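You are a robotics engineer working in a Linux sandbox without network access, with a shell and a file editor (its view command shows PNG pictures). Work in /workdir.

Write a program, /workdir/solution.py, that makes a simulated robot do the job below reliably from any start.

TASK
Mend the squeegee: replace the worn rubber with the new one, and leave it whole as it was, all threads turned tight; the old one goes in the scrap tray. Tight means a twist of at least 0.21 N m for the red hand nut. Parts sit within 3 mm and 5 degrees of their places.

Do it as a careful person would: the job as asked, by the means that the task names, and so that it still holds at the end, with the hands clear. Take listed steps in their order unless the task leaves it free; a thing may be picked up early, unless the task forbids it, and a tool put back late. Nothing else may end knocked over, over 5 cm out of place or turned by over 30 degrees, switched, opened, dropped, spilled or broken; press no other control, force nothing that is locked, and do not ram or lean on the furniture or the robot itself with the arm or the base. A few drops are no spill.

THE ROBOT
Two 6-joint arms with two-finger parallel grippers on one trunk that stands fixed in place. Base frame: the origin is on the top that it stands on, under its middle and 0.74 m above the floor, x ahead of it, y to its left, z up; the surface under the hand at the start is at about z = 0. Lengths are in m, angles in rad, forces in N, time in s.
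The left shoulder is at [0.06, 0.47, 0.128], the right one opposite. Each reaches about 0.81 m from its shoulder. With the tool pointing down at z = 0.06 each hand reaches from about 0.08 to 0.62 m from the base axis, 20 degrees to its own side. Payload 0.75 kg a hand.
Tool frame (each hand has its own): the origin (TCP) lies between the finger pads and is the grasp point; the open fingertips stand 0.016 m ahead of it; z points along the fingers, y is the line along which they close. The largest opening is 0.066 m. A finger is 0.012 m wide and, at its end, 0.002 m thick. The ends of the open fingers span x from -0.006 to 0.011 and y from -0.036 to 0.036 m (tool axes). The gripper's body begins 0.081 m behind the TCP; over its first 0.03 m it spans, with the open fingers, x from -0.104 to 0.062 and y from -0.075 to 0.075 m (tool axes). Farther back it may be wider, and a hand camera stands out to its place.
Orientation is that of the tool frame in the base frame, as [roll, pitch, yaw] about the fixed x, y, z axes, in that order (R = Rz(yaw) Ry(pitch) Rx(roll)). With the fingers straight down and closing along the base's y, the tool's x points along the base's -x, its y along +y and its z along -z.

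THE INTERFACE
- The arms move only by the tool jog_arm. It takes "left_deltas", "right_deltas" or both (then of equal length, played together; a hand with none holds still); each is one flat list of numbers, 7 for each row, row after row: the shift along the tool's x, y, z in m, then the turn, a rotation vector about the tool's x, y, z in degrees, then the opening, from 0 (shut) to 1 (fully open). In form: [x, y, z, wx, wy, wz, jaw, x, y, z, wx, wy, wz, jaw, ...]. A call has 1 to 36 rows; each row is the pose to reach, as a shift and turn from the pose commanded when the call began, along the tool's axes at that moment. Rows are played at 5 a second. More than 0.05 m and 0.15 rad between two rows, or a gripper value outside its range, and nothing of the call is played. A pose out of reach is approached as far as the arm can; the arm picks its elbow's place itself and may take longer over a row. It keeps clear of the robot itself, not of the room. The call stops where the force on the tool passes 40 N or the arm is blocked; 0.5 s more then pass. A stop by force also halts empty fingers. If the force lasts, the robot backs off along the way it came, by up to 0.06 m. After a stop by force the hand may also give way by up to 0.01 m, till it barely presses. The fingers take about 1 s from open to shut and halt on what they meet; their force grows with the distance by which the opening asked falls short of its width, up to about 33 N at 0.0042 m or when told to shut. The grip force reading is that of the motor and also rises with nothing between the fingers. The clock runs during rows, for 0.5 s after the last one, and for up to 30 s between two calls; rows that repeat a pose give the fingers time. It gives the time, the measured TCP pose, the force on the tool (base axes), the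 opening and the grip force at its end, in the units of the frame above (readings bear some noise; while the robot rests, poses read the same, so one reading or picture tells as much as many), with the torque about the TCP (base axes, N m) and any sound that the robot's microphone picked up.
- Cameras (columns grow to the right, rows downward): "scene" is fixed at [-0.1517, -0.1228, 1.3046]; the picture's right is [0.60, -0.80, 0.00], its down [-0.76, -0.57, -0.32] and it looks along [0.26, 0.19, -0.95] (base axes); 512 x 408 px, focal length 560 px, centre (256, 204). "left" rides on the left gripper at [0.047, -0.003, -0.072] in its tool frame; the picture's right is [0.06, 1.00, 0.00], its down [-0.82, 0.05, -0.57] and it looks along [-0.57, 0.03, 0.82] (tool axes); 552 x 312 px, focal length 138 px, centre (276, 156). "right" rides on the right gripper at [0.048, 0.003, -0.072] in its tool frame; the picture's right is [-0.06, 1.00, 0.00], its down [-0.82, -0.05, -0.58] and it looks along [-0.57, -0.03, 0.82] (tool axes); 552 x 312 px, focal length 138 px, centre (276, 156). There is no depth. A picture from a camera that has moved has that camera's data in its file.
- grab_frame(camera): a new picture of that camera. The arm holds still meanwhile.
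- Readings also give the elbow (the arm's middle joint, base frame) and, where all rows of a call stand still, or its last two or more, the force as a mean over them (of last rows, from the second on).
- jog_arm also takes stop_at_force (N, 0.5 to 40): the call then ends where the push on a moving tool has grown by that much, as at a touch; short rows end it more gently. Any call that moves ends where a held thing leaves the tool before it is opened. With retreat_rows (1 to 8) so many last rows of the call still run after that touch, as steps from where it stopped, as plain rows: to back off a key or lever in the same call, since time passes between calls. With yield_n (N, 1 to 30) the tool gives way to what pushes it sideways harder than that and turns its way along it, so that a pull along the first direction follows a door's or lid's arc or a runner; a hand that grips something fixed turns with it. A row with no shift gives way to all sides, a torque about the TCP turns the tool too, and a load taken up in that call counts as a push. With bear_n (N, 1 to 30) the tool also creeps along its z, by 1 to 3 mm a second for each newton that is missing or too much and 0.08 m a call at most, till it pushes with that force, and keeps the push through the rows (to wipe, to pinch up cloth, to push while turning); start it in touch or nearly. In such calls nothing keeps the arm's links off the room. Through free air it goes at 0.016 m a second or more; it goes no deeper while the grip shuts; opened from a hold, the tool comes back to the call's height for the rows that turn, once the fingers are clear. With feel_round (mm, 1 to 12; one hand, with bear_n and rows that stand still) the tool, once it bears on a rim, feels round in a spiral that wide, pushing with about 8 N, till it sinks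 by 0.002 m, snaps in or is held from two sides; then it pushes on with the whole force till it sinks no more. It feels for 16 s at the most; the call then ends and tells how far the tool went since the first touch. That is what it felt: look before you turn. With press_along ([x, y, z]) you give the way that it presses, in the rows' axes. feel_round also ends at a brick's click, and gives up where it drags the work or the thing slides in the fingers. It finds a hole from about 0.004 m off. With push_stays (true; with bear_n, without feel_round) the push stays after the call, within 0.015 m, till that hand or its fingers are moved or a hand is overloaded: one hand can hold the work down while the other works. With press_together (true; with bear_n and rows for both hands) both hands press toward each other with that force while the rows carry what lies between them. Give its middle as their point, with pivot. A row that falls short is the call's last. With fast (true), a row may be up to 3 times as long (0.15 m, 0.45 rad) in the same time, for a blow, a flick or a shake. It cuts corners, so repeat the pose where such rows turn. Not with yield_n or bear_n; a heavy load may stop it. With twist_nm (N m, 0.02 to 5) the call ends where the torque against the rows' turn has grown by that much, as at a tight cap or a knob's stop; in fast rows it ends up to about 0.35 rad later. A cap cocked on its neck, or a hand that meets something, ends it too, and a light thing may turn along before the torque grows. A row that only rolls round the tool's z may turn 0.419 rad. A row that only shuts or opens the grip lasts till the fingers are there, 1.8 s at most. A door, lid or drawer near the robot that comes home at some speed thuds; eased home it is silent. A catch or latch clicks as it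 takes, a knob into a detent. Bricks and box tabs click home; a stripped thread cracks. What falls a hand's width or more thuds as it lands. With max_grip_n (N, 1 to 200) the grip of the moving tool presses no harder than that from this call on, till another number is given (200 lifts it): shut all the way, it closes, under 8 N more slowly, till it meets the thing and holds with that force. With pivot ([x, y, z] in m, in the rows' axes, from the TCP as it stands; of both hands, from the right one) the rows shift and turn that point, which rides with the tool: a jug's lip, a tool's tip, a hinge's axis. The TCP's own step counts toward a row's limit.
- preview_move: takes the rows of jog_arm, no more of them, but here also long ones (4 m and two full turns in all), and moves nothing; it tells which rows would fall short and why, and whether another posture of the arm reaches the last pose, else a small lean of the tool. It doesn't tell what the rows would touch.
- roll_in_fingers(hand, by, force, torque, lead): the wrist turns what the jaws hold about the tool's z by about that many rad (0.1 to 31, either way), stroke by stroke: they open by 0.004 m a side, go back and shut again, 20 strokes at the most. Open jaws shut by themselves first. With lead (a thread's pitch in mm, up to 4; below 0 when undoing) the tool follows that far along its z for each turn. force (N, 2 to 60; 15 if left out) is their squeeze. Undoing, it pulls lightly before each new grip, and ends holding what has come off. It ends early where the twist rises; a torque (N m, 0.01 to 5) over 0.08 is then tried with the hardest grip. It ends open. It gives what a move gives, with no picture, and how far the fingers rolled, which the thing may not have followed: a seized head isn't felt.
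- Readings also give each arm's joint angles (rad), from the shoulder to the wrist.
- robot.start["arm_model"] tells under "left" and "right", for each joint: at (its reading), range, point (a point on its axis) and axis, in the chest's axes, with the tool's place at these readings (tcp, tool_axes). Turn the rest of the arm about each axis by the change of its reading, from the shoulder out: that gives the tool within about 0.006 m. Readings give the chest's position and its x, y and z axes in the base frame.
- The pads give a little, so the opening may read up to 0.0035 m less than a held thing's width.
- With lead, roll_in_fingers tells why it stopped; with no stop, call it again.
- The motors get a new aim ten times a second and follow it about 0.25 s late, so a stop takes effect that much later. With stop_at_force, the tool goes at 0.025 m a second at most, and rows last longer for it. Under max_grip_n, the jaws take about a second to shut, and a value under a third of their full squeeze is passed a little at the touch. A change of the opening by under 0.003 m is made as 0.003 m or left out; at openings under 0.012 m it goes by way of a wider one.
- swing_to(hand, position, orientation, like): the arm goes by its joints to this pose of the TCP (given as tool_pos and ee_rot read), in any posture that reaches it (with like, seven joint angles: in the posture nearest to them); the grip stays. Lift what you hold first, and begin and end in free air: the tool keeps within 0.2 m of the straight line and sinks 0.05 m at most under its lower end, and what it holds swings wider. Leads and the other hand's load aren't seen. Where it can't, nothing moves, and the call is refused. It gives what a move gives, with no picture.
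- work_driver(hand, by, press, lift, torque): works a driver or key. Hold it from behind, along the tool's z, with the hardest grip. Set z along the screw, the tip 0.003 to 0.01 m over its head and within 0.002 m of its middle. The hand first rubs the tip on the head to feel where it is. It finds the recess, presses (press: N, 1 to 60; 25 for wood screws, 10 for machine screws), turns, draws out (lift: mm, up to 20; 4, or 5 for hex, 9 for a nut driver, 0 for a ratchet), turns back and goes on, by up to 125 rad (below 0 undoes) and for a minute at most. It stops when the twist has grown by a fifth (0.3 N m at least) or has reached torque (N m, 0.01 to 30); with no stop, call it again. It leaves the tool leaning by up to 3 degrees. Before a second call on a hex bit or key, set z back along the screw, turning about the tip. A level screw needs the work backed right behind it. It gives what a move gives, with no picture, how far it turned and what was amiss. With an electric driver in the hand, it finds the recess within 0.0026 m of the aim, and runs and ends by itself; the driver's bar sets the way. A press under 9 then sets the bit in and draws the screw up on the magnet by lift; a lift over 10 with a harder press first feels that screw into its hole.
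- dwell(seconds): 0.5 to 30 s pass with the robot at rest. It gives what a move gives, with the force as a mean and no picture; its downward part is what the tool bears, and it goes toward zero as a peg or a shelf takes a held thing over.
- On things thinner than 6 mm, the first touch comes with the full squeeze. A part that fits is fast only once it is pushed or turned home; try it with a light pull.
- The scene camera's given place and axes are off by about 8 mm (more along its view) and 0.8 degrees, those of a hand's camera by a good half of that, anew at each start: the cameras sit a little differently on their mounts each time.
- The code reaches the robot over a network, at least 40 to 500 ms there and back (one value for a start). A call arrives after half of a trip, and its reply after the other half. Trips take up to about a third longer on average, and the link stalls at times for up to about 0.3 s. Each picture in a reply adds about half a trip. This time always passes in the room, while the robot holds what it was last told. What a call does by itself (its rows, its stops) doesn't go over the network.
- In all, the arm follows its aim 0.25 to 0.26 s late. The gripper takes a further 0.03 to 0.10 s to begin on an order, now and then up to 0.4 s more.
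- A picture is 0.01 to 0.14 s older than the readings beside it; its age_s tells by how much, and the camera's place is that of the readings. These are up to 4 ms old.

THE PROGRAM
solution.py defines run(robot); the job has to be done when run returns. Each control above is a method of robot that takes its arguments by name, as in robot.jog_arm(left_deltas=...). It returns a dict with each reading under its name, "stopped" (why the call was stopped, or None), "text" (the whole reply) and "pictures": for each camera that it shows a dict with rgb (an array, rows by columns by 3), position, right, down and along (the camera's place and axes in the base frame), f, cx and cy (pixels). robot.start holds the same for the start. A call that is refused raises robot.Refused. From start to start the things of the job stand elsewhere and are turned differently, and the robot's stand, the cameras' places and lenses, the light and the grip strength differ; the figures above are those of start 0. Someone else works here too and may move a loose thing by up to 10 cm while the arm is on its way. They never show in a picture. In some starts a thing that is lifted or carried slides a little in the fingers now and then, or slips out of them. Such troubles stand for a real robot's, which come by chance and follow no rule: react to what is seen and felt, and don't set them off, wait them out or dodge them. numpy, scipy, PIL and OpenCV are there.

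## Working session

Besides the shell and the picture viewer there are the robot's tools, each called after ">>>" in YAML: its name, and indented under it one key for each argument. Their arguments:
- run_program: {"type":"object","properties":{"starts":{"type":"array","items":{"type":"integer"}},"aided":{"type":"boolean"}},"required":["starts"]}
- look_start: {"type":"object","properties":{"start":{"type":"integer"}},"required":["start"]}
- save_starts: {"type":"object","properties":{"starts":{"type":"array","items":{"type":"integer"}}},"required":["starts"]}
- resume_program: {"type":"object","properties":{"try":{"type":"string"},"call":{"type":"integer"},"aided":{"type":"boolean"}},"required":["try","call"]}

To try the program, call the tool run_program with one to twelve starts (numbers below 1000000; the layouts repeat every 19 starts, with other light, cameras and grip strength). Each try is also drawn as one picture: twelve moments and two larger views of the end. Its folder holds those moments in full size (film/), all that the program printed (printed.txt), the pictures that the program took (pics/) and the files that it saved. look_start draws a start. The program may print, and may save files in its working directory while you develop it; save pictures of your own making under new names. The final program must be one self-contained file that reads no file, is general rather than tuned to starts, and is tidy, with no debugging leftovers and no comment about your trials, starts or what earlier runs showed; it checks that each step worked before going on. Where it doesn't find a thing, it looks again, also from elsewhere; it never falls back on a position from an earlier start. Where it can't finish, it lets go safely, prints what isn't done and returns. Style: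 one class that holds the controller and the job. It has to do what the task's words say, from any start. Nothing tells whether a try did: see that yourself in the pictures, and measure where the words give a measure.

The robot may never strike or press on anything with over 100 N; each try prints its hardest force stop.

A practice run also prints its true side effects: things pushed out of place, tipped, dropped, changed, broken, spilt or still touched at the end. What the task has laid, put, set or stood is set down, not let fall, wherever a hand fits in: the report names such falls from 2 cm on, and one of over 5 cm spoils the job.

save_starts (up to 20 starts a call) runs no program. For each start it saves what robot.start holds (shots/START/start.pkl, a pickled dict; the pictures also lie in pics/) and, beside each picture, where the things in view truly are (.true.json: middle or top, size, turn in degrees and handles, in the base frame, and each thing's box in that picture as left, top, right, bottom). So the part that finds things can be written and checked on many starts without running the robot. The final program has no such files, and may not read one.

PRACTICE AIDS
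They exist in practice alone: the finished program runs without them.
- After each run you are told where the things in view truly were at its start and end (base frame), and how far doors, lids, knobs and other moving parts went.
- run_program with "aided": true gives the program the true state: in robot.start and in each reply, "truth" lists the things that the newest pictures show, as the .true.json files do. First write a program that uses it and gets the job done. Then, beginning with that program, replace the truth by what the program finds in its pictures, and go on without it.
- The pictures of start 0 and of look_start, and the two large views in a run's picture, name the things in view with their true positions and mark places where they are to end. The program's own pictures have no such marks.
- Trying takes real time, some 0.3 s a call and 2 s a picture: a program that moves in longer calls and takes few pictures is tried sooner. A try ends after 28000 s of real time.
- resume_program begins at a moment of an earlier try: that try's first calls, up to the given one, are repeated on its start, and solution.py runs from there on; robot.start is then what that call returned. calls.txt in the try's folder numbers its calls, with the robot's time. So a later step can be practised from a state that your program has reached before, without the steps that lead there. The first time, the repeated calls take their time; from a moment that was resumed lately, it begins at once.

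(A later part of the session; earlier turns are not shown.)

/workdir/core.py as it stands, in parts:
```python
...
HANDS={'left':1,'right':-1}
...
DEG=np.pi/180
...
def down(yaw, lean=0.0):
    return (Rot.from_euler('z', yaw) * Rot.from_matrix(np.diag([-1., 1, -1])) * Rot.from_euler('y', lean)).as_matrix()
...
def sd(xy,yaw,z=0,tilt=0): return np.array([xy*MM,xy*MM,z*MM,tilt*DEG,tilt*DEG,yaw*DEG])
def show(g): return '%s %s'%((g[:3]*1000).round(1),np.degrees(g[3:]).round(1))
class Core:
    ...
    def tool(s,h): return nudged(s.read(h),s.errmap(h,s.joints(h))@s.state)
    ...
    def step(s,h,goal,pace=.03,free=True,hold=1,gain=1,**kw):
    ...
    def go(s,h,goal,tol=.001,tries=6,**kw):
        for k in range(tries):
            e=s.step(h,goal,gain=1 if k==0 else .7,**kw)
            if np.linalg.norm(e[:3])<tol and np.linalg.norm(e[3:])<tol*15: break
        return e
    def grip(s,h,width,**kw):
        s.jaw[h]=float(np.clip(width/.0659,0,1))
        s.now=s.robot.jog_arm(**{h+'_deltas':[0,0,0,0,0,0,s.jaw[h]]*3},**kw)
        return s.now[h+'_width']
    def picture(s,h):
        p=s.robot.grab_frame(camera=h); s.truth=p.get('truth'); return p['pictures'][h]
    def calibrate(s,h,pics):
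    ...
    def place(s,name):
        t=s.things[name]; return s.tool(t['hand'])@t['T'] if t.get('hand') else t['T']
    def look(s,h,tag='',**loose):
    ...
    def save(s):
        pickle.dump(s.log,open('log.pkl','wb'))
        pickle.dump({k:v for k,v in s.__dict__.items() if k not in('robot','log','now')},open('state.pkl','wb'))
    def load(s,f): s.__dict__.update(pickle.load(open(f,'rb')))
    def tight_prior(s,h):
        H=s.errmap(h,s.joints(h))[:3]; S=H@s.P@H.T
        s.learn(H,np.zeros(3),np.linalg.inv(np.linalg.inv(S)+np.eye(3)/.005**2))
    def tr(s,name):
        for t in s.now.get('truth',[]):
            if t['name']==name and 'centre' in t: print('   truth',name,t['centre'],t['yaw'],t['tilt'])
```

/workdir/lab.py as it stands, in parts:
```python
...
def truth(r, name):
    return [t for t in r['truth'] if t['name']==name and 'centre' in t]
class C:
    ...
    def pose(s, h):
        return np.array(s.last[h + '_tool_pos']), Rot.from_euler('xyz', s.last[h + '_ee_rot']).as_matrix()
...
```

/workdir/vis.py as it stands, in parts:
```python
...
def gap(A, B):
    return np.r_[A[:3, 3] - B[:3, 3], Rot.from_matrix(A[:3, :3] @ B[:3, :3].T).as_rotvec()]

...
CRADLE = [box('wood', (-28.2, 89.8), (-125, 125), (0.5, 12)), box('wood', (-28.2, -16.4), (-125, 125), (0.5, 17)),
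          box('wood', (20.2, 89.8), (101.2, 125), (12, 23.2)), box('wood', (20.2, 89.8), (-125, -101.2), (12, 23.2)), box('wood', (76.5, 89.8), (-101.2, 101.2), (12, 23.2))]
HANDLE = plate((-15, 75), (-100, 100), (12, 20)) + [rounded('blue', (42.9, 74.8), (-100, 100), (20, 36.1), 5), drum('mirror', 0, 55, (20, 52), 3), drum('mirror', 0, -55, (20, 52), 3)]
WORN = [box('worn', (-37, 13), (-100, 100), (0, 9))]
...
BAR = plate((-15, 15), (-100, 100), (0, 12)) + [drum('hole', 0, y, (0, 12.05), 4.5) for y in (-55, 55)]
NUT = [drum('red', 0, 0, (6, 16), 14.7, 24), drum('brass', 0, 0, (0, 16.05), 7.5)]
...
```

```bash
cd /workdir && ls && cat core.py && cat solution.py
```

```text
__pycache__
core.py
ctl.py
lab.py
montage.py
pics
runs
shots
solution.py
start0
tmp
vis.py
zoom.py
import pickle
from vis import *
np.set_printoptions(suppress=True,linewidth=200,precision=1)
HANDS={'left':1,'right':-1}
J6=[0,1,3,4,5,6]
SLACK=np.array([3.5,9,6,2.5,1.5,5])*1e-3
DEG=np.pi/180
TIPLINES=np.array([[[8.7,2.05,12.3],[17,20.1,-28.7]],[[8.7,0,12.3],[-1,.1,12.3]],[[-1,.1,12.3],[-17.95,4.83,-33.7]]])*MM
def down(yaw, lean=0.0):
    return (Rot.from_euler('z', yaw) * Rot.from_matrix(np.diag([-1., 1, -1])) * Rot.from_euler('y', lean)).as_matrix()
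def flat(x,y,z=0,yaw=0): return pose([x,y,z],Rot.from_euler('z',yaw).as_matrix())
def lifted(T,dz): return pose([0,0,dz])@T
def sd(xy,yaw,z=0,tilt=0): return np.array([xy*MM,xy*MM,z*MM,tilt*DEG,tilt*DEG,yaw*DEG])
def show(g): return '%s %s'%((g[:3]*1000).round(1),np.degrees(g[3:]).round(1))
class Core:
    def __init__(s, robot):
        s.robot=robot; s.now=robot.start; s.model=robot.start['arm_model']; s.chest=np.array(robot.start['chest position'])
        s.jaw={h:1. for h in HANDS}
        s.wind={h:np.zeros(6) for h in HANDS}; s.slack={h:SLACK.copy() for h in HANDS}; s.way={h:np.zeros(6) for h in HANDS}
        s.things={}; s.mount={}; s.log=[]
        s.state=np.zeros(33); s.anchor=np.array([.25,0,0])
        one=np.r_[np.array([15,10,10,40,25,55])*1e-3,[.003]*3,[.0007]*3,[.004]*3]
        s.P=np.diag(np.r_[one,one,1e-4,1e-4,1e-4]**2); s.seen={}
    def read(s,h): return pose(s.now[h+'_tool_pos'],Rot.from_euler('xyz',s.now[h+'_ee_rot']).as_matrix())
    def fk(s,h,q):
        m=s.model[h]; T=pose(s.chest); axes=[]; points=[]
        for a,j in zip(q,J6):
            axes.append(T[:3,:3]@m['axis'][j]); points.append(apply(T,np.array(m['point'][j])))
            T=nudged(T,np.r_[0,0,0,axes[-1]*(a-m['at'][j])],points[-1])
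        T=T@pose(m['tcp'],Rot.from_matrix(np.array(m['tool_axes']).T).as_matrix())
        return T,np.c_[np.cross(axes,T[:3,3]-np.array(points)),axes].T
    def ik(s,h,T,q):
        for _ in range(30):
            F,J=s.fk(h,q); d=gap(T,F)
            if abs(d).max()<2e-6: return q
            dq=np.linalg.solve(J.T@J+1e-7*np.eye(6),J.T@d); q=q+dq*min(1,.4/abs(dq).max())
        return None
    def joints(s,h): return s.ik(h,s.read(h),np.array(s.now[h+'_joint angles'])[J6])
    def errmap(s,h,q):
        T,J=s.fk(h,q); H=np.zeros((6,33)); k=0 if h=='left' else 15
        H[:,k:k+15]=np.c_[J,np.eye(6)[:,:3],np.eye(6)]
        H[:2,30:32]=np.eye(2); H[:3,32]=np.cross([0,0,1],T[:3,3]-s.anchor); H[5,32]=1
        return H
    def learn(s,H,x,C):
        S=H@s.P@H.T; K=s.P@H.T@np.linalg.inv(S); s.state+=K@x; s.P+=K@(C-S)@K.T
    def tool(s,h): return nudged(s.read(h),s.errmap(h,s.joints(h))@s.state)
    def aim(s,h,T,q):
        for _ in range(2):
            x=s.errmap(h,q)@s.state; q=s.ik(h,nudged(T,-x),q)
            if q is None: return None
        return q
    def step(s,h,goal,pace=.03,free=True,hold=1,gain=1,**kw):
        q0=q=s.joints(h); T0=s.tool(h); d=gap(goal,T0)*gain
        n=int(max(1,np.ceil(np.linalg.norm(d[:3])/pace),np.ceil(np.linalg.norm(d[3:])/.12)))
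        w=s.wind[h].copy(); f=s.slack[h]; C=inv(s.fk(h,q0+w)[0]); aims=[]
        for i in range(1,n+1):
            q1=s.aim(h,nudged(T0,d*i/n),q); dq=q1-q; q=q1
            way=np.sign(dq)*(abs(dq)>np.array([5,5,5,10,10,15])*1e-4)
            w=np.where(way!=0,way*np.maximum(f,way*w),w)
            aims.append(q+w)
        rows=[]
        for a in aims+[aims[-1]]*hold:
            D=C@s.fk(h,a)[0]; rows+=[*D[:3,3],*Rot.from_matrix(D[:3,:3]).as_rotvec(degrees=True),s.jaw[h]]
        s.now=s.robot.jog_arm(**{h+'_deltas':[float(x) for x in rows]},**kw)
        q=s.joints(h); w=aims[-1]-q
        moved=(way*(q-q0)>1.5e-3)|(abs(dq)>.01)
        if s.now['stopped']: print('STOP',s.now['stopped']); w=np.zeros(6)
        elif free:
            back=moved&(way*s.way[h]<0)&(n==1)
            f[back]=np.clip(f+.15*(way*w-f),.6*SLACK,1.8*SLACK)[back]
            w=np.where(moved,way*f,np.clip(w,-2.5*f,2.5*f)); s.way[h]=np.where(moved,way,s.way[h])
        s.wind[h]=w
        return gap(goal,s.tool(h))
    def go(s,h,goal,tol=.001,tries=6,**kw):
        for k in range(tries):
            e=s.step(h,goal,gain=1 if k==0 else .7,**kw)
            if np.linalg.norm(e[:3])<tol and np.linalg.norm(e[3:])<tol*15: break
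        return e
    def grip(s,h,width,**kw):
        s.jaw[h]=float(np.clip(width/.0659,0,1))
        s.now=s.robot.jog_arm(**{h+'_deltas':[0,0,0,0,0,0,s.jaw[h]]*3},**kw)
        return s.now[h+'_width']
    def picture(s,h):
        p=s.robot.grab_frame(camera=h); s.truth=p.get('truth'); return p['pictures'][h]
    def calibrate(s,h,pics):
        P=pics[-1]; grey=np.max([p['rgb'].mean(2) for p in pics],0).astype(np.float32)
        M0=inv(s.read(h))@pose(P['position'],Rot.from_matrix(np.array([P['right'],P['down'],P['along']]).T).as_matrix())
        X,D,side=[],[],[]
        for sg in (1,-1):
            for k,(a,b) in enumerate((TIPLINES+[0,s.now[h+'_width']/2,0])*[1,sg,1]):
                t=np.linspace(.3,.7,3) if k==1 else np.linspace(.12,.92,14)
                X.append(a+np.outer(t,b-a)); D+=[b-a]*len(t); side+=[sg*(-1 if k else 1)]*len(t)
        X,D=np.vstack(X),np.array(D)
        def at(x,X=X): return project(dict(T=nudged(M0,x),f=P['f'],c=np.array([P['cx'],P['cy']])),X)
        t=at(np.zeros(6),X+D*1e-3)-at(np.zeros(6)); n=np.c_[t[:,1],-t[:,0]]/np.linalg.norm(t,axis=1)[:,None]*np.array(side)[:,None]
        grid=np.mgrid[-14:15:2,-10:11:2,-14:15:2].reshape(3,-1).T*MM
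        u=at(np.zeros(6),X-grid[:,None]); soft=cv2.GaussianBlur(grey,(0,0),1.5)
        x=np.r_[grid[(sample(soft,u+3*n)-sample(soft,u-3*n)).sum(1).argmax()],0,0,0]
        from scipy.optimize import least_squares
        for reach in (6,3,2):
            o=np.arange(-reach-1,reach+1.01,.25); line=sample(grey,at(x)[:,None]+o[None,:,None]*n[:,None])
            rise=line[:,8:]-line[:,:-8]; w=np.clip(rise-.5*rise.max(1)[:,None],0,None)+1e-9
            m=at(x)+n*(w@o[4:-4]/w.sum(1))[:,None]; ok=rise.max(1)>30
            r=least_squares(lambda x:np.r_[((at(x)-m)*n).sum(1)*ok/.3,x/np.array([.006]*3+[.006]*3)],x,loss='soft_l1',x_scale=1e-3); x=r.x
        s.mount[h]=nudged(M0,x); print('mount',h,show(x),ok.mean(),np.median(abs(r.fun))*.3)
    def place(s,name):
        t=s.things[name]; return s.tool(t['hand'])@t['T'] if t.get('hand') else t['T']
    def look(s,h,tag='',**loose):
        P=s.picture(h); k=9 if h=='left' else 24
        far=np.linalg.norm(gap(s.read(h),s.seen.get(h,s.read(h)))*[1,1,1,.05,.05,.05]); s.seen[h]=s.read(h)
        keep=np.exp(-.1-far/.08); i=np.arange(k,k+6)
        s.state[i]*=keep; s.P[i]*=keep; s.P[:,i]*=keep; s.P[i,i]+=(1-keep**2)*np.array([.0009]*3+[.004]*3)**2
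        tool=s.tool(h); H=s.errmap(h,s.joints(h))
        v=dict(T=tool@s.mount[h],f=P['f'],c=np.array([P['cx'],P['cy']]),rgb=P['rgb'].astype(np.float32))
        names=list(s.things)
        B=[dict(T=s.place(n),solids=t['solids'],sd=loose.get(n,t['sd']),held=t.get('hand')==h) for n,t in s.things.items()]
        B.append(dict(T=tool,solids=fingers(s.now[h+'_width']),held=True))
        rec=dict(h=h,tag=tag,v0=dict(v,rgb=P['rgb']),B0=[dict(b,solids=n) for b,n in zip(B,names+[s.now[h+'_width']])],cov=H@s.P@H.T,truth=s.truth,mount=s.mount[h],now={k:v for k,v in s.now.items() if k.startswith(h)})
        e=fit(v,B,H@s.P@H.T,tool[:3,3]); s.log.append(rec)
        cv2.imwrite('v%03d_%s.png'%(len(s.log),tag),draw(v,e,2))
        if e is None: print('look: nothing'); return
        s.learn(H,e['x'][:6],e['cov'][:6,:6]); txt=''
        for k,(n,b) in enumerate(zip(names,B)):
            t=s.things[n]; m=e['who']==k
            if m.sum()>8:
                t['T']=inv(s.tool(h))@b['T'] if b['held'] else b['T']
                txt+=' %s %d/%d'%(n,e['good'][m].sum(),m.sum())
        rec['after']={n:s.place(n) for n in names}; rec['tool']=s.tool(h)
        print('look',len(s.log),tag,show(e['x'][:6]),txt)
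    def save(s):
        pickle.dump(s.log,open('log.pkl','wb'))
        pickle.dump({k:v for k,v in s.__dict__.items() if k not in('robot','log','now')},open('state.pkl','wb'))
    def load(s,f): s.__dict__.update(pickle.load(open(f,'rb')))
    def tight_prior(s,h):
        H=s.errmap(h,s.joints(h))[:3]; S=H@s.P@H.T
        s.learn(H,np.zeros(3),np.linalg.inv(np.linalg.inv(S)+np.eye(3)/.005**2))
    def tr(s,name):
        for t in s.now.get('truth',[]):
            if t['name']==name and 'centre' in t: print('   truth',name,t['centre'],t['yaw'],t['tilt'])
import sys; sys.path.insert(0,'/workdir')
from core import *
from lab import truth
def run(robot):
    c = Core(robot)
    try: job(c,robot)
    finally: c.save()
def job(c,robot):
    sq=np.array(truth(robot.start,'squeegee handle')[0]['centre'])-[0.03,0,0.032]; c.anchor=sq
    for h,s in HANDS.items():
        c.tight_prior(h); c.step(h,pose([0.3,0.35*s,0.25],down(0))); c.calibrate(h,[robot.start['pictures'][h],c.picture(h)])
    z=sd(0,0)
    c.things=dict(cradle=dict(T=pose(sq),solids=CRADLE,sd=z),handle=dict(T=pose(sq),solids=HANDLE,sd=sd(.5,.3)),worn=dict(T=pose(sq+[0,0,.02]),solids=WORN,sd=sd(.5,.3)),bar=dict(T=pose(sq+[0,0,.029]),solids=BAR,sd=sd(.5,.3)),
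       nut1=dict(T=pose(sq+[0,.055,.041]),solids=NUT,sd=sd(.5,0)),nut2=dict(T=pose(sq+[0,-.055,.041]),solids=NUT,sd=sd(.5,0)))
    h='left'
    c.step(h,pose(sq+[0,.03,.2],down(0))); c.look(h,'high')
    c.step(h,pose(sq+[0,.055,.12],down(-60*DEG))); c.look(h,'mid')
    # touch the table
    c.step(h,pose(sq+[-.09,.03,.12],down(0))); c.go(h,pose(sq+[-.09,.03,.03],down(0))); c.look(h,'low')
    for k in range(14):
        e=c.step(h,pose(sq+[-.09,.03,.024-.0012*k],down(0)),free=False); print('touch',(c.tool(h)[2,3]*1000).round(1),c.now[h+'_ft_force'],c.wind[h]*1000)
    c.look(h,'touch'); print(c.tool(h)[:3,3]*1000)
    c.step(h,pose(sq+[-.09,.03,.1],down(0)))
    c.grip(h,.048)
    R=down(-60*DEG)
    c.go(h,pose(sq+[0,.055,.085],R)); c.look(h,'over')
    N=c.place('nut1')[:3,3]
    print(show(c.go(h,pose(N+[0,0,.018],R),pace=.01))); c.look(h,'at'); print(show(gap(c.tool(h),pose(N+[0,0,.018],R))))
    for k in range(3):
        c.now=robot.roll_in_fingers(hand=h,by=-12,force=20,lead=-1.5); c.wind[h]*=0
        print([l for l in c.now['text'].split('\n') if not l.startswith(('right','chest'))]); c.tr('red hand nut')
        c.look(h,'rolled',nut1=sd(1,0,5,3)); print(c.place('nut1')[:3,3]*1000,show(gap(c.tool(h),pose(N+[0,0,.018],R))))
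        if c.now[h+'_width']<.031: break
```

```bash
cd /workdir && cat vis.py
```

```text
import cv2, numpy as np
from scipy.spatial import ConvexHull
from scipy.spatial.transform import Rotation as Rot
from scipy.ndimage import maximum_filter1d, uniform_filter1d
MM=1e-3
# colour of each stuff against the table: log red/green, log blue/green
TINT = {'table': (0, 0, .06), 'wood': (.30, -.36, .1), 'blue': (-.45, .85, .15), 'metal': (-.02, .13, .1), 'mirror': (.1, 0, .3), 'worn': (.45, -.45, .25),
        'green': (-.65, -.3, .15), 'red': (1.0, .1, .2), 'brass': (.25, -.7, .2), 'tray': (-.04, .2, .08), 'hole': (0, .1, .2), 'hand': (0, .1, .1)}
STUFF = list(TINT)

def pose(p=(0, 0, 0), R=np.eye(3)):
    T = np.eye(4); T[:3, :3] = R; T[:3, 3] = p
    return T
def apply(T, X): return X @ T[:3, :3].T + T[:3, 3]
def inv(T): return pose(-T[:3, :3].T @ T[:3, 3], T[:3, :3].T)
def nudged(T, x, c=None):
    c = T[:3, 3] if c is None else c
    R = Rot.from_rotvec(x[3:]).as_matrix()
    return pose(c + x[:3] - R @ c, R) @ T
def gap(A, B):
    return np.r_[A[:3, 3] - B[:3, 3], Rot.from_matrix(A[:3, :3] @ B[:3, :3].T).as_rotvec()]

def solid(stuff, corners, traced=True):
    V = np.array(corners, float) * MM
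    hull = ConvexHull(V)
    planes, face = np.unique(hull.equations.round(7), axis=0, return_inverse=True)
    face = face.ravel()
    edges = [(*np.delete(hull.simplices[i], k), face[i], face[j]) for i, row in enumerate(hull.neighbors)
             for k, j in enumerate(row) if i < j and face[i] != face[j]]
    a, b, f, g = np.array(edges).T
    return dict(stuff=STUFF.index(stuff), planes=planes, a=V[a], b=V[b], f=f, g=g, traced=traced, corners=V)
def box(stuff, x, y, z, **kw): return solid(stuff, [(i, j, k) for i in x for j in y for k in z], **kw)
def drum(stuff, x, y, z, r, n=16, **kw):
    return solid(stuff, [(x + r * np.cos(a), y + r * np.sin(a), k) for a in np.arange(n) * 2 * np.pi / n for k in z], **kw)
def rounded(stuff, x, y, z, r):
    arc = np.radians([0, 30, 60, 90])
    return solid(stuff, [(x[i] + (2 * i - 1) * r * (np.cos(a) * np.cos(b) - 1), y[j] + (2 * j - 1) * r * (np.sin(a) * np.cos(b) - 1), z[k] + (2 * k - 1) * r * (np.sin(b) - 1))
                         for i in (0, 1) for j in (0, 1) for k in (0, 1) for a in arc for b in arc])
def plate(x, y, z):
    return [box('metal', x, y, (z[1] - .05, z[1])), box('mirror', x, y, (z[0], z[1] - .05), traced=False)]
def fingers(width):
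    out = []
    for s in (1, -1):
        w = width / MM / 2
        out.append(solid('hand', [(x + 3.85, s * (w + y), z - 3.7) for x, y, z in [(5, 0, 16), (-5, 0, 16), (5, 2, 16), (-5, 2, 16), (13.5, 0, -25), (13.5, 20.5, -25), (-22, 0, -30), (-22, 20, -30), (-32, 0, -55), (15, 0, -55), (15, 40, -55)]], False))
        out.append(solid('hand', [(x + 3.85, s * (w + y), z - 3.7) for y in (0, 45) for x, z in [(13, -25), (19, -34), (21, -44), (21, -62), (-30, -62)]], False))
    out.append(box('hand', (-104, 10), (-75, 75), (-110, -76), traced=False))
    return out

def cast(eye, rays, bodies):
    """Depth, stuff and body of what each ray meets first."""
    depth = np.full(len(rays), 1e9); stuff = np.zeros(len(rays), int)
    for body in bodies:
        T = inv(body['T']); o = apply(T, eye); d = rays @ T[:3, :3].T
        for s in body['solids']:
            den = d @ s['planes'][:, :3].T
            t = -(s['planes'][:, :3] @ o + s['planes'][:, 3]) / np.where(abs(den) < 1e-12, 1e-12, den)
            near = np.where(den < 0, t, 0).max(1); far = np.where(den >= 0, t, 1e9).min(1)
            hit = (near < far) & (near < depth) & (near > 0)
            depth[hit] = near[hit]; stuff[hit] = s['stuff']
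    return depth, stuff

def project(view, X):
    q = apply(inv(view['T']), X)
    return q[..., :2] / np.maximum(q[..., 2:], 1e-4) * view['f'] + view['c']
def rays(view, u):
    return np.concatenate([(u - view['c']) / view['f'], np.ones_like(u[..., :1])], -1) @ view['T'][:3, :3].T
def sample(im, u):
    u = (u - .5).astype(np.float32)
    return cv2.remap(im, u[..., 0], u[..., 1], cv2.INTER_LINEAR, borderMode=cv2.BORDER_REPLICATE)
def tint(rgb):
    l = np.log(rgb + 12)
    return np.stack([l[..., 0] - l[..., 1], l[..., 2] - l[..., 1]], -1)

def outline(view, bodies, spacing=3.0):
    """Points on the visible edges of the bodies."""
    eye = view['T'][:3, 3]; X, D, who = [], [], []
    for k, body in enumerate(bodies):
        o = apply(inv(body['T']), eye)
        for i, s in enumerate(body['solids']):
            if not s['traced'] or body.get('sd') is None: continue
            front = s['planes'][:, :3] @ o + s['planes'][:, 3] > 0
            rim = front[s['f']] != front[s['g']]
            A, B = apply(body['T'], s['a'][rim]), apply(body['T'], s['b'][rim])
            for a, b, l in zip(A, B, np.linalg.norm(project(view, A) - project(view, B), axis=1)):
                n = int(min(l / spacing + .75, 80))
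                if n:
                    X.append(a + np.outer((np.arange(n) + .5) / n, b - a)); D.append(np.tile(b - a, (n, 1))); who += [(k, i)] * n
    if not X: return None
    X, D, who = np.vstack(X), np.vstack(D), np.array(who)
    u = project(view, X); t = project(view, X + 1e-4 * D / np.linalg.norm(D, axis=1)[:, None]) - u
    t /= np.linalg.norm(t, axis=1)[:, None] + 1e-12
    z = apply(inv(view['T']), X)[:, 2]
    ok = (z > .01) & (u > 3).all(1) & (u < np.array(view['rgb'].shape[1::-1]) - 3).all(1)
    X, who, u, t, z = X[ok], who[ok], u[ok], t[ok], z[ok]
    n = np.c_[t[:, 1], -t[:, 0]]
    probes = np.stack([u] + [u + s * n for s in (-2.5, -.4, .4, 2.5)])
    depth, stuff = cast(eye, rays(view, probes.reshape(-1, 2)), bodies)
    depth, stuff = depth.reshape(5, -1), stuff.reshape(5, -1)
    ok = (depth[0] > z - .002) & (stuff[1] == stuff[2]) & (stuff[3] == stuff[4]) & (stuff[2] != stuff[3]) & (stuff != STUFF.index('hand')).all(0)
    own = np.array([bodies[k]['solids'][i]['stuff'] for k, i in who], int)
    ok &= (own == stuff[2]) | (own == stuff[3])
    if not ok.any(): return None
    return dict(X=X[ok], who=who[ok, 0], part=who[ok, 1], u=u[ok], n=n[ok], t=t[ok], z=z[ok], sides=stuff[2:4, ok].T)

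STEP = .5
def edge_scores(view, e, reach):
    """For each outline point, how well each place along its normal fits the change of colour expected there."""
    s = np.arange(-reach - 3, reach + 3.01, STEP)
    line = e['u'][:, None] + s[None, :, None] * e['n'][:, None]
    rgb = sum(sample(view['rgb'], line + k * e['t'][:, None]) for k in (-1, 0, 1)) / 3
    slope = np.linalg.norm(rgb[:, 2:] - rgb[:, :-2], axis=2)[:, 4:-4]
    before, peak, after = slope[:, :-2], slope[:, 1:-1], slope[:, 2:]
    place = s[6:-6] + STEP * np.clip(.5 * (before - after) / np.minimum(before - 2 * peak + after, -1e-6), -.5, .5)
    near = uniform_filter1d(rgb, 3, axis=1)
    a, b = near[:, 2:-10], near[:, 10:-2]
    want = np.array(list(TINT.values()))[e['sides']]
    loose = np.hypot(*want[:, :, 2].T)[:, None]
    want = want[:, 1, :2] - want[:, 0, :2]; size = np.linalg.norm(want, axis=1)[:, None]
    miss = np.linalg.norm(tint(b) - tint(a) - want[:, None], axis=2) / (loose + .3 * size)
    score = np.exp(-.5 * miss ** 2) * np.clip((peak - 4) / 10, 0, 1) * (peak >= before) * (peak > after)
    return place, score

def fit(view, bodies, cov, pivot, rng=np.random.default_rng(0)):
    """Moves camera and bodies (those with an 'sd') till their outlines lie on the picture's edges."""
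    n = 6 * (len(bodies) + 1)
    P = np.zeros((n, n)); P[:6, :6] = cov
    for k, b in enumerate(bodies):
        M = np.kron(np.eye(2), b['T'][:3, :3]) * (np.zeros(6) if b.get('sd') is None else b['sd'])
        P[6 * k + 6:6 * k + 12, 6 * k + 6:6 * k + 12] = M @ M.T
    P += 1e-14 * np.eye(n); prior = np.linalg.inv(P); L = np.linalg.cholesky(P)
    start = [view['T']] + [b['T'] for b in bodies]
    x = np.zeros(n); H = prior; e = None
    def settle():
        view['T'] = nudged(start[0], x[:6], pivot)
        for k, b in enumerate(bodies):
            b['T'] = nudged(start[k + 1], x[6 * k + 6:6 * k + 12])
            if b.get('held'): b['T'] = nudged(b['T'], x[:6], pivot)
    for tol, draw in ((4, 1), (2.5, .4), (2, 0), (1.2, 0), (.8, 0), (.6, 0)):
        e = outline(view, bodies)
        if e is None: return None
        R = view['T'][:3, :3]
        g = np.c_[e['n'] * view['f'], -(e['n'] * (e['u'] - view['c'])).sum(1)] / e['z'][:, None] @ R.T
        J = np.zeros((len(g), n))
        for k, b in enumerate(bodies):
            m = e['who'] == k
            J[m, 6 * k + 6:6 * k + 12] = np.c_[g[m], np.cross(e['X'][m] - b['T'][:3, 3], g[m])]
            if not b.get('held'): J[m, :6] = -np.c_[g[m], np.cross(e['X'][m] - pivot - x[:3], g[m])]
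        spread = np.linalg.norm(J @ L, axis=1) * draw
        reach = int(np.clip(2.5 * spread.max(), 2 * tol + 1, 30))
        place, score = edge_scores(view, e, reach)
        dx = np.zeros(n)
        if draw and spread.max() > 1:
            soft = uniform_filter1d(maximum_filter1d(score, int(tol / STEP) | 1, axis=1), int(tol / STEP) | 1, axis=1)
            for scale in (1, .5, .25):
                tries = dx + rng.standard_normal((1200, n)) @ L.T * draw * scale; tries[0] = dx
                k = np.clip((tries @ J.T + reach) / STEP + .5, 0, soft.shape[1] - 1).astype(int)
                worth = soft[np.arange(len(J)), k].sum(1) - .5 * (((tries + x) @ prior) * (tries + x)).sum(1)
                dx = tries[worth.argmax()]
        for _ in range(4):
            off = place - (J @ dx)[:, None]
            like = score / (1 + (off / tol) ** 2) ** 2
            k = like.argmax(1); i = np.arange(len(k))
            w = like[i, k] / max(tol, 1) ** 2
            H = J.T * w @ J + prior
            dx = np.linalg.solve(H, J.T @ (w * place[i, k]) - prior @ x)
        x += dx; settle()
    e['off'] = off[i, k]; e['score'] = score[i, k]; e['good'] = (abs(e['off']) < 1) & (e['score'] > .15)
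    e['cov'] = np.linalg.inv(H); e['x'] = x
    return e

def draw(view, e, sc=3):
    im = cv2.resize(view['rgb'].clip(0,255).astype(np.uint8)[:, :, ::-1], None, fx=sc, fy=sc, interpolation=cv2.INTER_CUBIC)
    if e is not None:
      for u, g in zip(e['u'], e['good']):
        cv2.circle(im, tuple(((u * sc-.5) * 8).astype(int)), 10, (0, 255, 0) if g else (255, 0, 255), -1, cv2.LINE_AA, 3)
    return im

CRADLE = [box('wood', (-28.2, 89.8), (-125, 125), (0.5, 12)), box('wood', (-28.2, -16.4), (-125, 125), (0.5, 17)),
          box('wood', (20.2, 89.8), (101.2, 125), (12, 23.2)), box('wood', (20.2, 89.8), (-125, -101.2), (12, 23.2)), box('wood', (76.5, 89.8), (-101.2, 101.2), (12, 23.2))]
HANDLE = plate((-15, 75), (-100, 100), (12, 20)) + [rounded('blue', (42.9, 74.8), (-100, 100), (20, 36.1), 5), drum('mirror', 0, 55, (20, 52), 3), drum('mirror', 0, -55, (20, 52), 3)]
WORN = [box('worn', (-37, 13), (-100, 100), (0, 9))]
NEW = [box('green', (-37, 13), (-100, 100), (0, 9))] + [drum('hole', 0, y, (0, 9.05), 4.5) for y in (-55, 55)]
BAR = plate((-15, 15), (-100, 100), (0, 12)) + [drum('hole', 0, y, (0, 12.05), 4.5) for y in (-55, 55)]
NUT = [drum('red', 0, 0, (6, 16), 14.7, 24), drum('brass', 0, 0, (0, 16.05), 7.5)]
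TRAY = [box('tray', (-55, 55), (-125, 125), (0, 30))]
```

```bash
cd /workdir && ls runs runs/009_start0 runs/009_start0/film && cat runs/009_start0/printed.txt | tail -30 && cat runs/009_start0/calls.txt | tail -20
```

```text
runs:
002_start0
003_start0
004_start0
004_start1
004_start2
004_start3
004_start4
004_start5
004_start6
004_start7
005_start0
006_start0
006_start4
007_start4
008_start4
009_start0

runs/009_start0:
calls.txt
film
film.png
log.pkl
pics
printed.txt
solution.py
state.pkl
v001_high.png
v002_mid.png
v003_low.png
v004_touch.png
v005_over.png
v006_at.png
v007_rolled.png
v008_rolled.png
v009_rolled.png

runs/009_start0/film:
00_0s.png
01_5s.png
02_12s.png
03_22s.png
04_28s.png
05_34s.png
06_39s.png
07_45s.png
08_51s.png
09_195s.png
10_229s.png
11_229s.png
touch 17.9 [-3.2, 7.5, 0.0] [-7.3  4.1 -2.9 10.5 -6.3 -8.2]
touch 17.0 [2.2, -8.5, -1.9] [ -8.2 -10.9   9.9   8.4  -5.6  -3.6]
touch 15.3 [1.7, -7.8, -3.7] [-8.3 -9.9  7.1  4.4 -1.8  6. ]
touch 13.7 [-2.6, 6.8, 2.1] [-8.1  8.3 -8.4  9.2  0.1 -0.1]
touch 13.6 [-3.0, 6.8, 1.3] [-5.   8.7 -6.4  4.8 -4.3 -0.4]
touch 12.3 [0.4, -1.1, 3.0] [ 0.1  9.2  6.8  7.6 -2.6  0. ]
touch 12.1 [-1.3, 1.5, 6.2] [-5.3 12.6  7.5 13.5 -2.7 -2.5]
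touch 12.1 [1.4, -0.6, 14.5] [-3.8 18.  10.1 14.2 -7.6  8. ]
touch 12.1 [-0.2, 6.5, 19.9] [  5.3  26.5  13.3  14.8 -16.    7.4]
look 4 touch [-0.9 -0.4  0.5] [ 0.1  0.1 -0. ]  cradle 71/75 handle 34/36 worn 39/39 bar 75/76 nut1 51/57
[140.2 129.4  12.7]
look 5 over [-0.3 -0.  -0.5] [ 0.1  0.1 -0. ]  cradle 101/101 handle 77/107 worn 29/30 bar 13/13 nut1 56/56 nut2 10/10
[-0.1 -0.6  0.4] [-0.  -0.2  0.2]
look 6 at [-0.7 -0.2 -0.4] [ 0.   0.1 -0.1]  cradle 92/102 handle 78/106 worn 29/30 bar 16/16 nut1 62/62 nut2 9/9
[-0.5  0.4 -0.6] [ 0.1  0.2 -0.4]
['t: 120.2', 'left_tool_pos: [0.2262, 0.1593, 0.0533]', 'left_ee_rot: [3.07, 0.021, -1.08]', 'left_ft_force: [-0.4, 0.3, 1.7]', 'left_mean force: [-0.28, -0.43, 2.91]', 'left_moment: [0.08, -0.04, -0.18]', 'left_width: 0.0654', 'left_grasp_force: 0.0', 'left_joint angles: [1.04, 0.152, 0.0, 1.991, 0.082, 1.021, 3.056]', 'left_elbow: [0.113, 0.3798, 0.415]', 'fingers rolled: -1.728', 'strokes: 5']
   truth red hand nut [0.23, 0.155, 0.049] 7.0 0
   truth red hand nut [0.231, 0.045, 0.049] -90.0 0
look 7 rolled [-1.2  0.5  0.1] [-0.1 -0.1 -0.3]  cradle 43/43 handle 70/71 worn 58/59 bar 48/48 nut1 66/66
[230.  155.   41.3] [-2.4 -2.1 -8.7] [  1.1   0.7 174.4]
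['t: 195.1', 'left_tool_pos: [0.2281, 0.1598, 0.0445]', 'left_ee_rot: [3.049, 0.028, -1.091]', 'left_ft_force: [1.4, -0.7, 2.4]', 'left_mean force: [1.49, -0.46, 2.8]', 'left_moment: [-0.04, -0.09, -0.12]', 'left_width: 0.0659', 'left_grasp_force: 0.0', 'left_joint angles: [1.023, 0.178, 0.0, 1.993, 0.106, 1.007, 3.016]', 'left_elbow: [0.118, 0.3751, 0.4129]', 'fingers rolled: -0.035', 'strokes: 3']
   truth red hand nut [0.23, 0.155, 0.049] 7.0 0
   truth red hand nut [0.231, 0.045, 0.049] -89.0 0
look 8 rolled [-0.4  0.2 -0.3] [-0.1  0.  -0.1]  cradle 39/39 handle 63/66 worn 54/56 bar 56/61 nut1 66/66
[230.  155.2  41.3] [ -0.8  -1.2 -18.1] [  3.1   0.9 173.7]
['t: 228.6', 'left_tool_pos: [0.2257, 0.1579, 0.0578]', 'left_ee_rot: [-3.089, -0.106, 2.62]', 'left_ft_force: [-0.1, -1.6, 1.5]', 'left_moment: [-0.01, -0.11, -0.02]', 'left_width: 0.0658', 'left_grasp_force: 0.1', 'left_joint angles: [1.028, 0.175, 0.0, 1.948, 0.11, 1.091, 0.454]', 'left_elbow: [0.1169, 0.375, 0.413]', 'stopped: the force on the tool changed by as much as was asked; the commanded pose is now the measured one', 'fingers rolled: 0.0', 'strokes: 0']
   truth red hand nut [0.229, 0.155, 0.049] 7.0 0
   truth red hand nut [0.229, 0.045, 0.049] -90.0 0
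look 9 rolled [ 0.5  0.3 -0.7] [0.1 0.2 0.1]  cradle 50/76 handle 36/63 worn 42/50 bar 38/42 nut1 68/70
[229.6 155.3  41. ] [-1.4 -2.9 -5.5] [ 1.9  3.  27. ]
25 34.3 s jog_arm
26 35.5 s jog_arm
27 35.8 s grab_frame
28 37.8 s jog_arm
29 39.4 s jog_arm
30 42.2 s jog_arm
31 43.4 s jog_arm
32 44.6 s jog_arm
33 44.9 s grab_frame
34 47.1 s jog_arm
35 48.3 s jog_arm
36 49.5 s jog_arm
37 50.6 s jog_arm
38 50.9 s grab_frame
39 120.2 s roll_in_fingers
40 120.5 s grab_frame
41 195.1 s roll_in_fingers
42 195.4 s grab_frame
43 228.6 s roll_in_fingers
44 228.9 s grab_frame
```

View /workdir/start0/pics/000_scene.png

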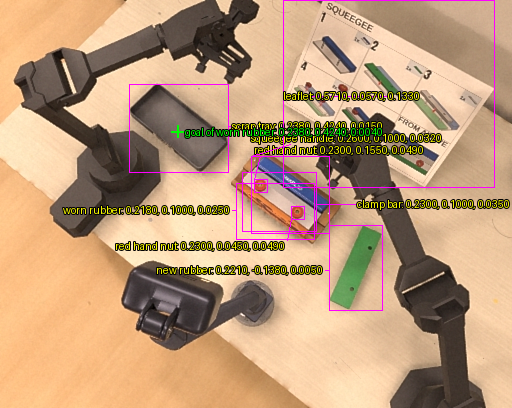

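```bash
cd /workdir && python3 - <<'E'
import pickle,numpy as np
s=pickle.load(open('shots/0/start.pkl','rb'))
import json
print(json.dumps(s['arm_model']['left'])[:1500])
print(s['text'][:3000])
E
cat > solution.py <<'E'
import sys; sys.path.insert(0,'/workdir')
from core import *
from lab import truth
def run(robot):
    c = Core(robot)
    try: job(c,robot)
    finally: c.save()
def roll(c,h,by,rise=0,**kw):
    n=int(np.ceil(abs(by)/.4)); rows=[]
    for i in list(range(1,n+1))+[n]: rows+=[0,0,-rise*i/n,0,0,float(np.degrees(by*i/n)),c.jaw[h]]
    c.now=c.robot.jog_arm(**{h+'_deltas':rows},**kw)
def say(c,h,tag): print(tag,'t',c.now['t'],'q6',c.now[h+'_joint angles'][6],'pos',(c.tool(h)[:3,3]*1000),'F',c.now[h+'_ft_force'],'M',c.now[h+'_moment'],'w',c.now[h+'_width'],c.now[h+'_grasp_force'],c.now['stopped'])
def job(c,robot):
    sq=np.array(truth(robot.start,'squeegee handle')[0]['centre'])-[0.03,0,0.032]; c.anchor=sq
    for h,s in HANDS.items():
        c.tight_prior(h); c.step(h,pose([0.3,0.35*s,0.25],down(0))); c.calibrate(h,[robot.start['pictures'][h],c.picture(h)])
    z=sd(0,0)
    c.things=dict(cradle=dict(T=pose(sq),solids=CRADLE,sd=z),handle=dict(T=pose(sq),solids=HANDLE,sd=sd(.5,.3)),worn=dict(T=pose(sq+[0,0,.02]),solids=WORN,sd=sd(.5,.3)),bar=dict(T=pose(sq+[0,0,.029]),solids=BAR,sd=sd(.5,.3)),
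       nut1=dict(T=pose(sq+[0,.055,.041]),solids=NUT,sd=sd(.5,0)),nut2=dict(T=pose(sq+[0,-.055,.041]),solids=NUT,sd=sd(.5,0)))
    h='left'
    c.step(h,pose(sq+[0,.03,.2],down(0))); c.look(h,'high')
    c.step(h,pose(sq+[0,.055,.12],down(-60*DEG))); c.look(h,'mid')
    c.grip(h,.042)
    R=down(-60*DEG)
    c.go(h,pose(sq+[0,.055,.085],R)); c.look(h,'over')
    N=c.place('nut1')[:3,3]
    print(show(c.go(h,pose(N+[0,0,.019],R),pace=.01))); c.look(h,'at'); print(show(gap(c.tool(h),pose(N+[0,0,.019],R))))
    for k in range(12):
        roll(c,h,c.now[h+'_joint angles'][6]+2.9); say(c,h,'back')
        c.look(h,'back',nut1=sd(1,0,2,2)); print(c.place('nut1')[:3,3]*1000)
        N=c.place('nut1')[:3,3]; T=c.tool(h); yaw=np.arctan2(-T[1,0],-T[0,0])
        print(show(c.go(h,pose(N+[0,0,.019],down(yaw)),pace=.01)))
        c.grip(h,0,max_grip_n=25); say(c,h,'shut')
        roll(c,h,-5.8,rise=.001); say(c,h,'turn')
        c.look(h,'turn',nut1=sd(1,0,2,2)); print(c.place('nut1')[:3,3]*1000); c.now['truth']=c.truth; c.tr('red hand nut')
        c.grip(h,.042)
E
```

```text
{"at": [0.47403, -0.22375, 0.00017, 1.69122, -0.00035, 1.69157, 0.46949], "range": [[-3.05433, 3.05433], [-1.81514, 1.22173], [0.0, 0.0], [0.03491, 3.10669], [-3.05433, 3.05433], [-1.8326, 2.19911], [-3.05433, 3.05433]], "point": [[0.06, 0.47, -0.048], [0.06, 0.47, 0.0], [0.06, 0.47, 0.0], [0.0524, 0.4739, 0.3058], [0.2294, 0.3831, 0.3264], [0.3179, 0.3377, 0.3367], [0.3163, 0.3386, 0.232]], "axis": [[0.0, 0.0, -1.0], [0.4564, 0.8898, 0.0], [0.0, 0.0, 0.0], [0.4564, 0.8898, 0.0], [-0.885, 0.454, -0.1031], [0.4564, 0.8898, 0.0004], [0.0155, -0.0084, 0.9998]], "slides": [false, false, false, false, false, false, false], "tcp": [0.3149, 0.3394, 0.137], "tool_axes": [[-0.9999, 0.0035, 0.0147], [0.0036, 1.0, 0.0083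], [-0.0147, 0.0084, -0.9999]]}
t: 0.0
left_tool_pos: [0.315, 0.3393, 0.2649]
left_ee_rot: [3.133, -0.014, 3.138]
left_ft_force: [0.1, -0.6, 0.8]
left_moment: [0.02, 0.01, 0.02]
left_width: 0.0659
left_grasp_force: 0.0
left_joint angles: [0.475, -0.223, 0.0, 1.691, 0.0, 1.691, 0.469]
left_elbow: [0.0528, 0.474, 0.4338]
right_tool_pos: [0.2874, -0.0126, 0.2225]
right_ee_rot: [-3.121, -0.012, -3.134]
right_ft_force: [-0.1, 1.2, 0.4]
right_moment: [-0.05, 0.03, 0.03]
right_width: 0.0659
right_grasp_force: 0.1
right_joint angles: [1.11, 0.658, 0.0, 0.597, 0.002, 1.911, 1.101]
right_elbow: [0.1629, -0.2641, 0.329]
chest position: [-0.0001, 0.0, 0.1278]
chest axes: [[1.0, -0.0002, 0.0], [0.0002, 1.0, 0.0], [0.0, 0.0, 1.0]]
```

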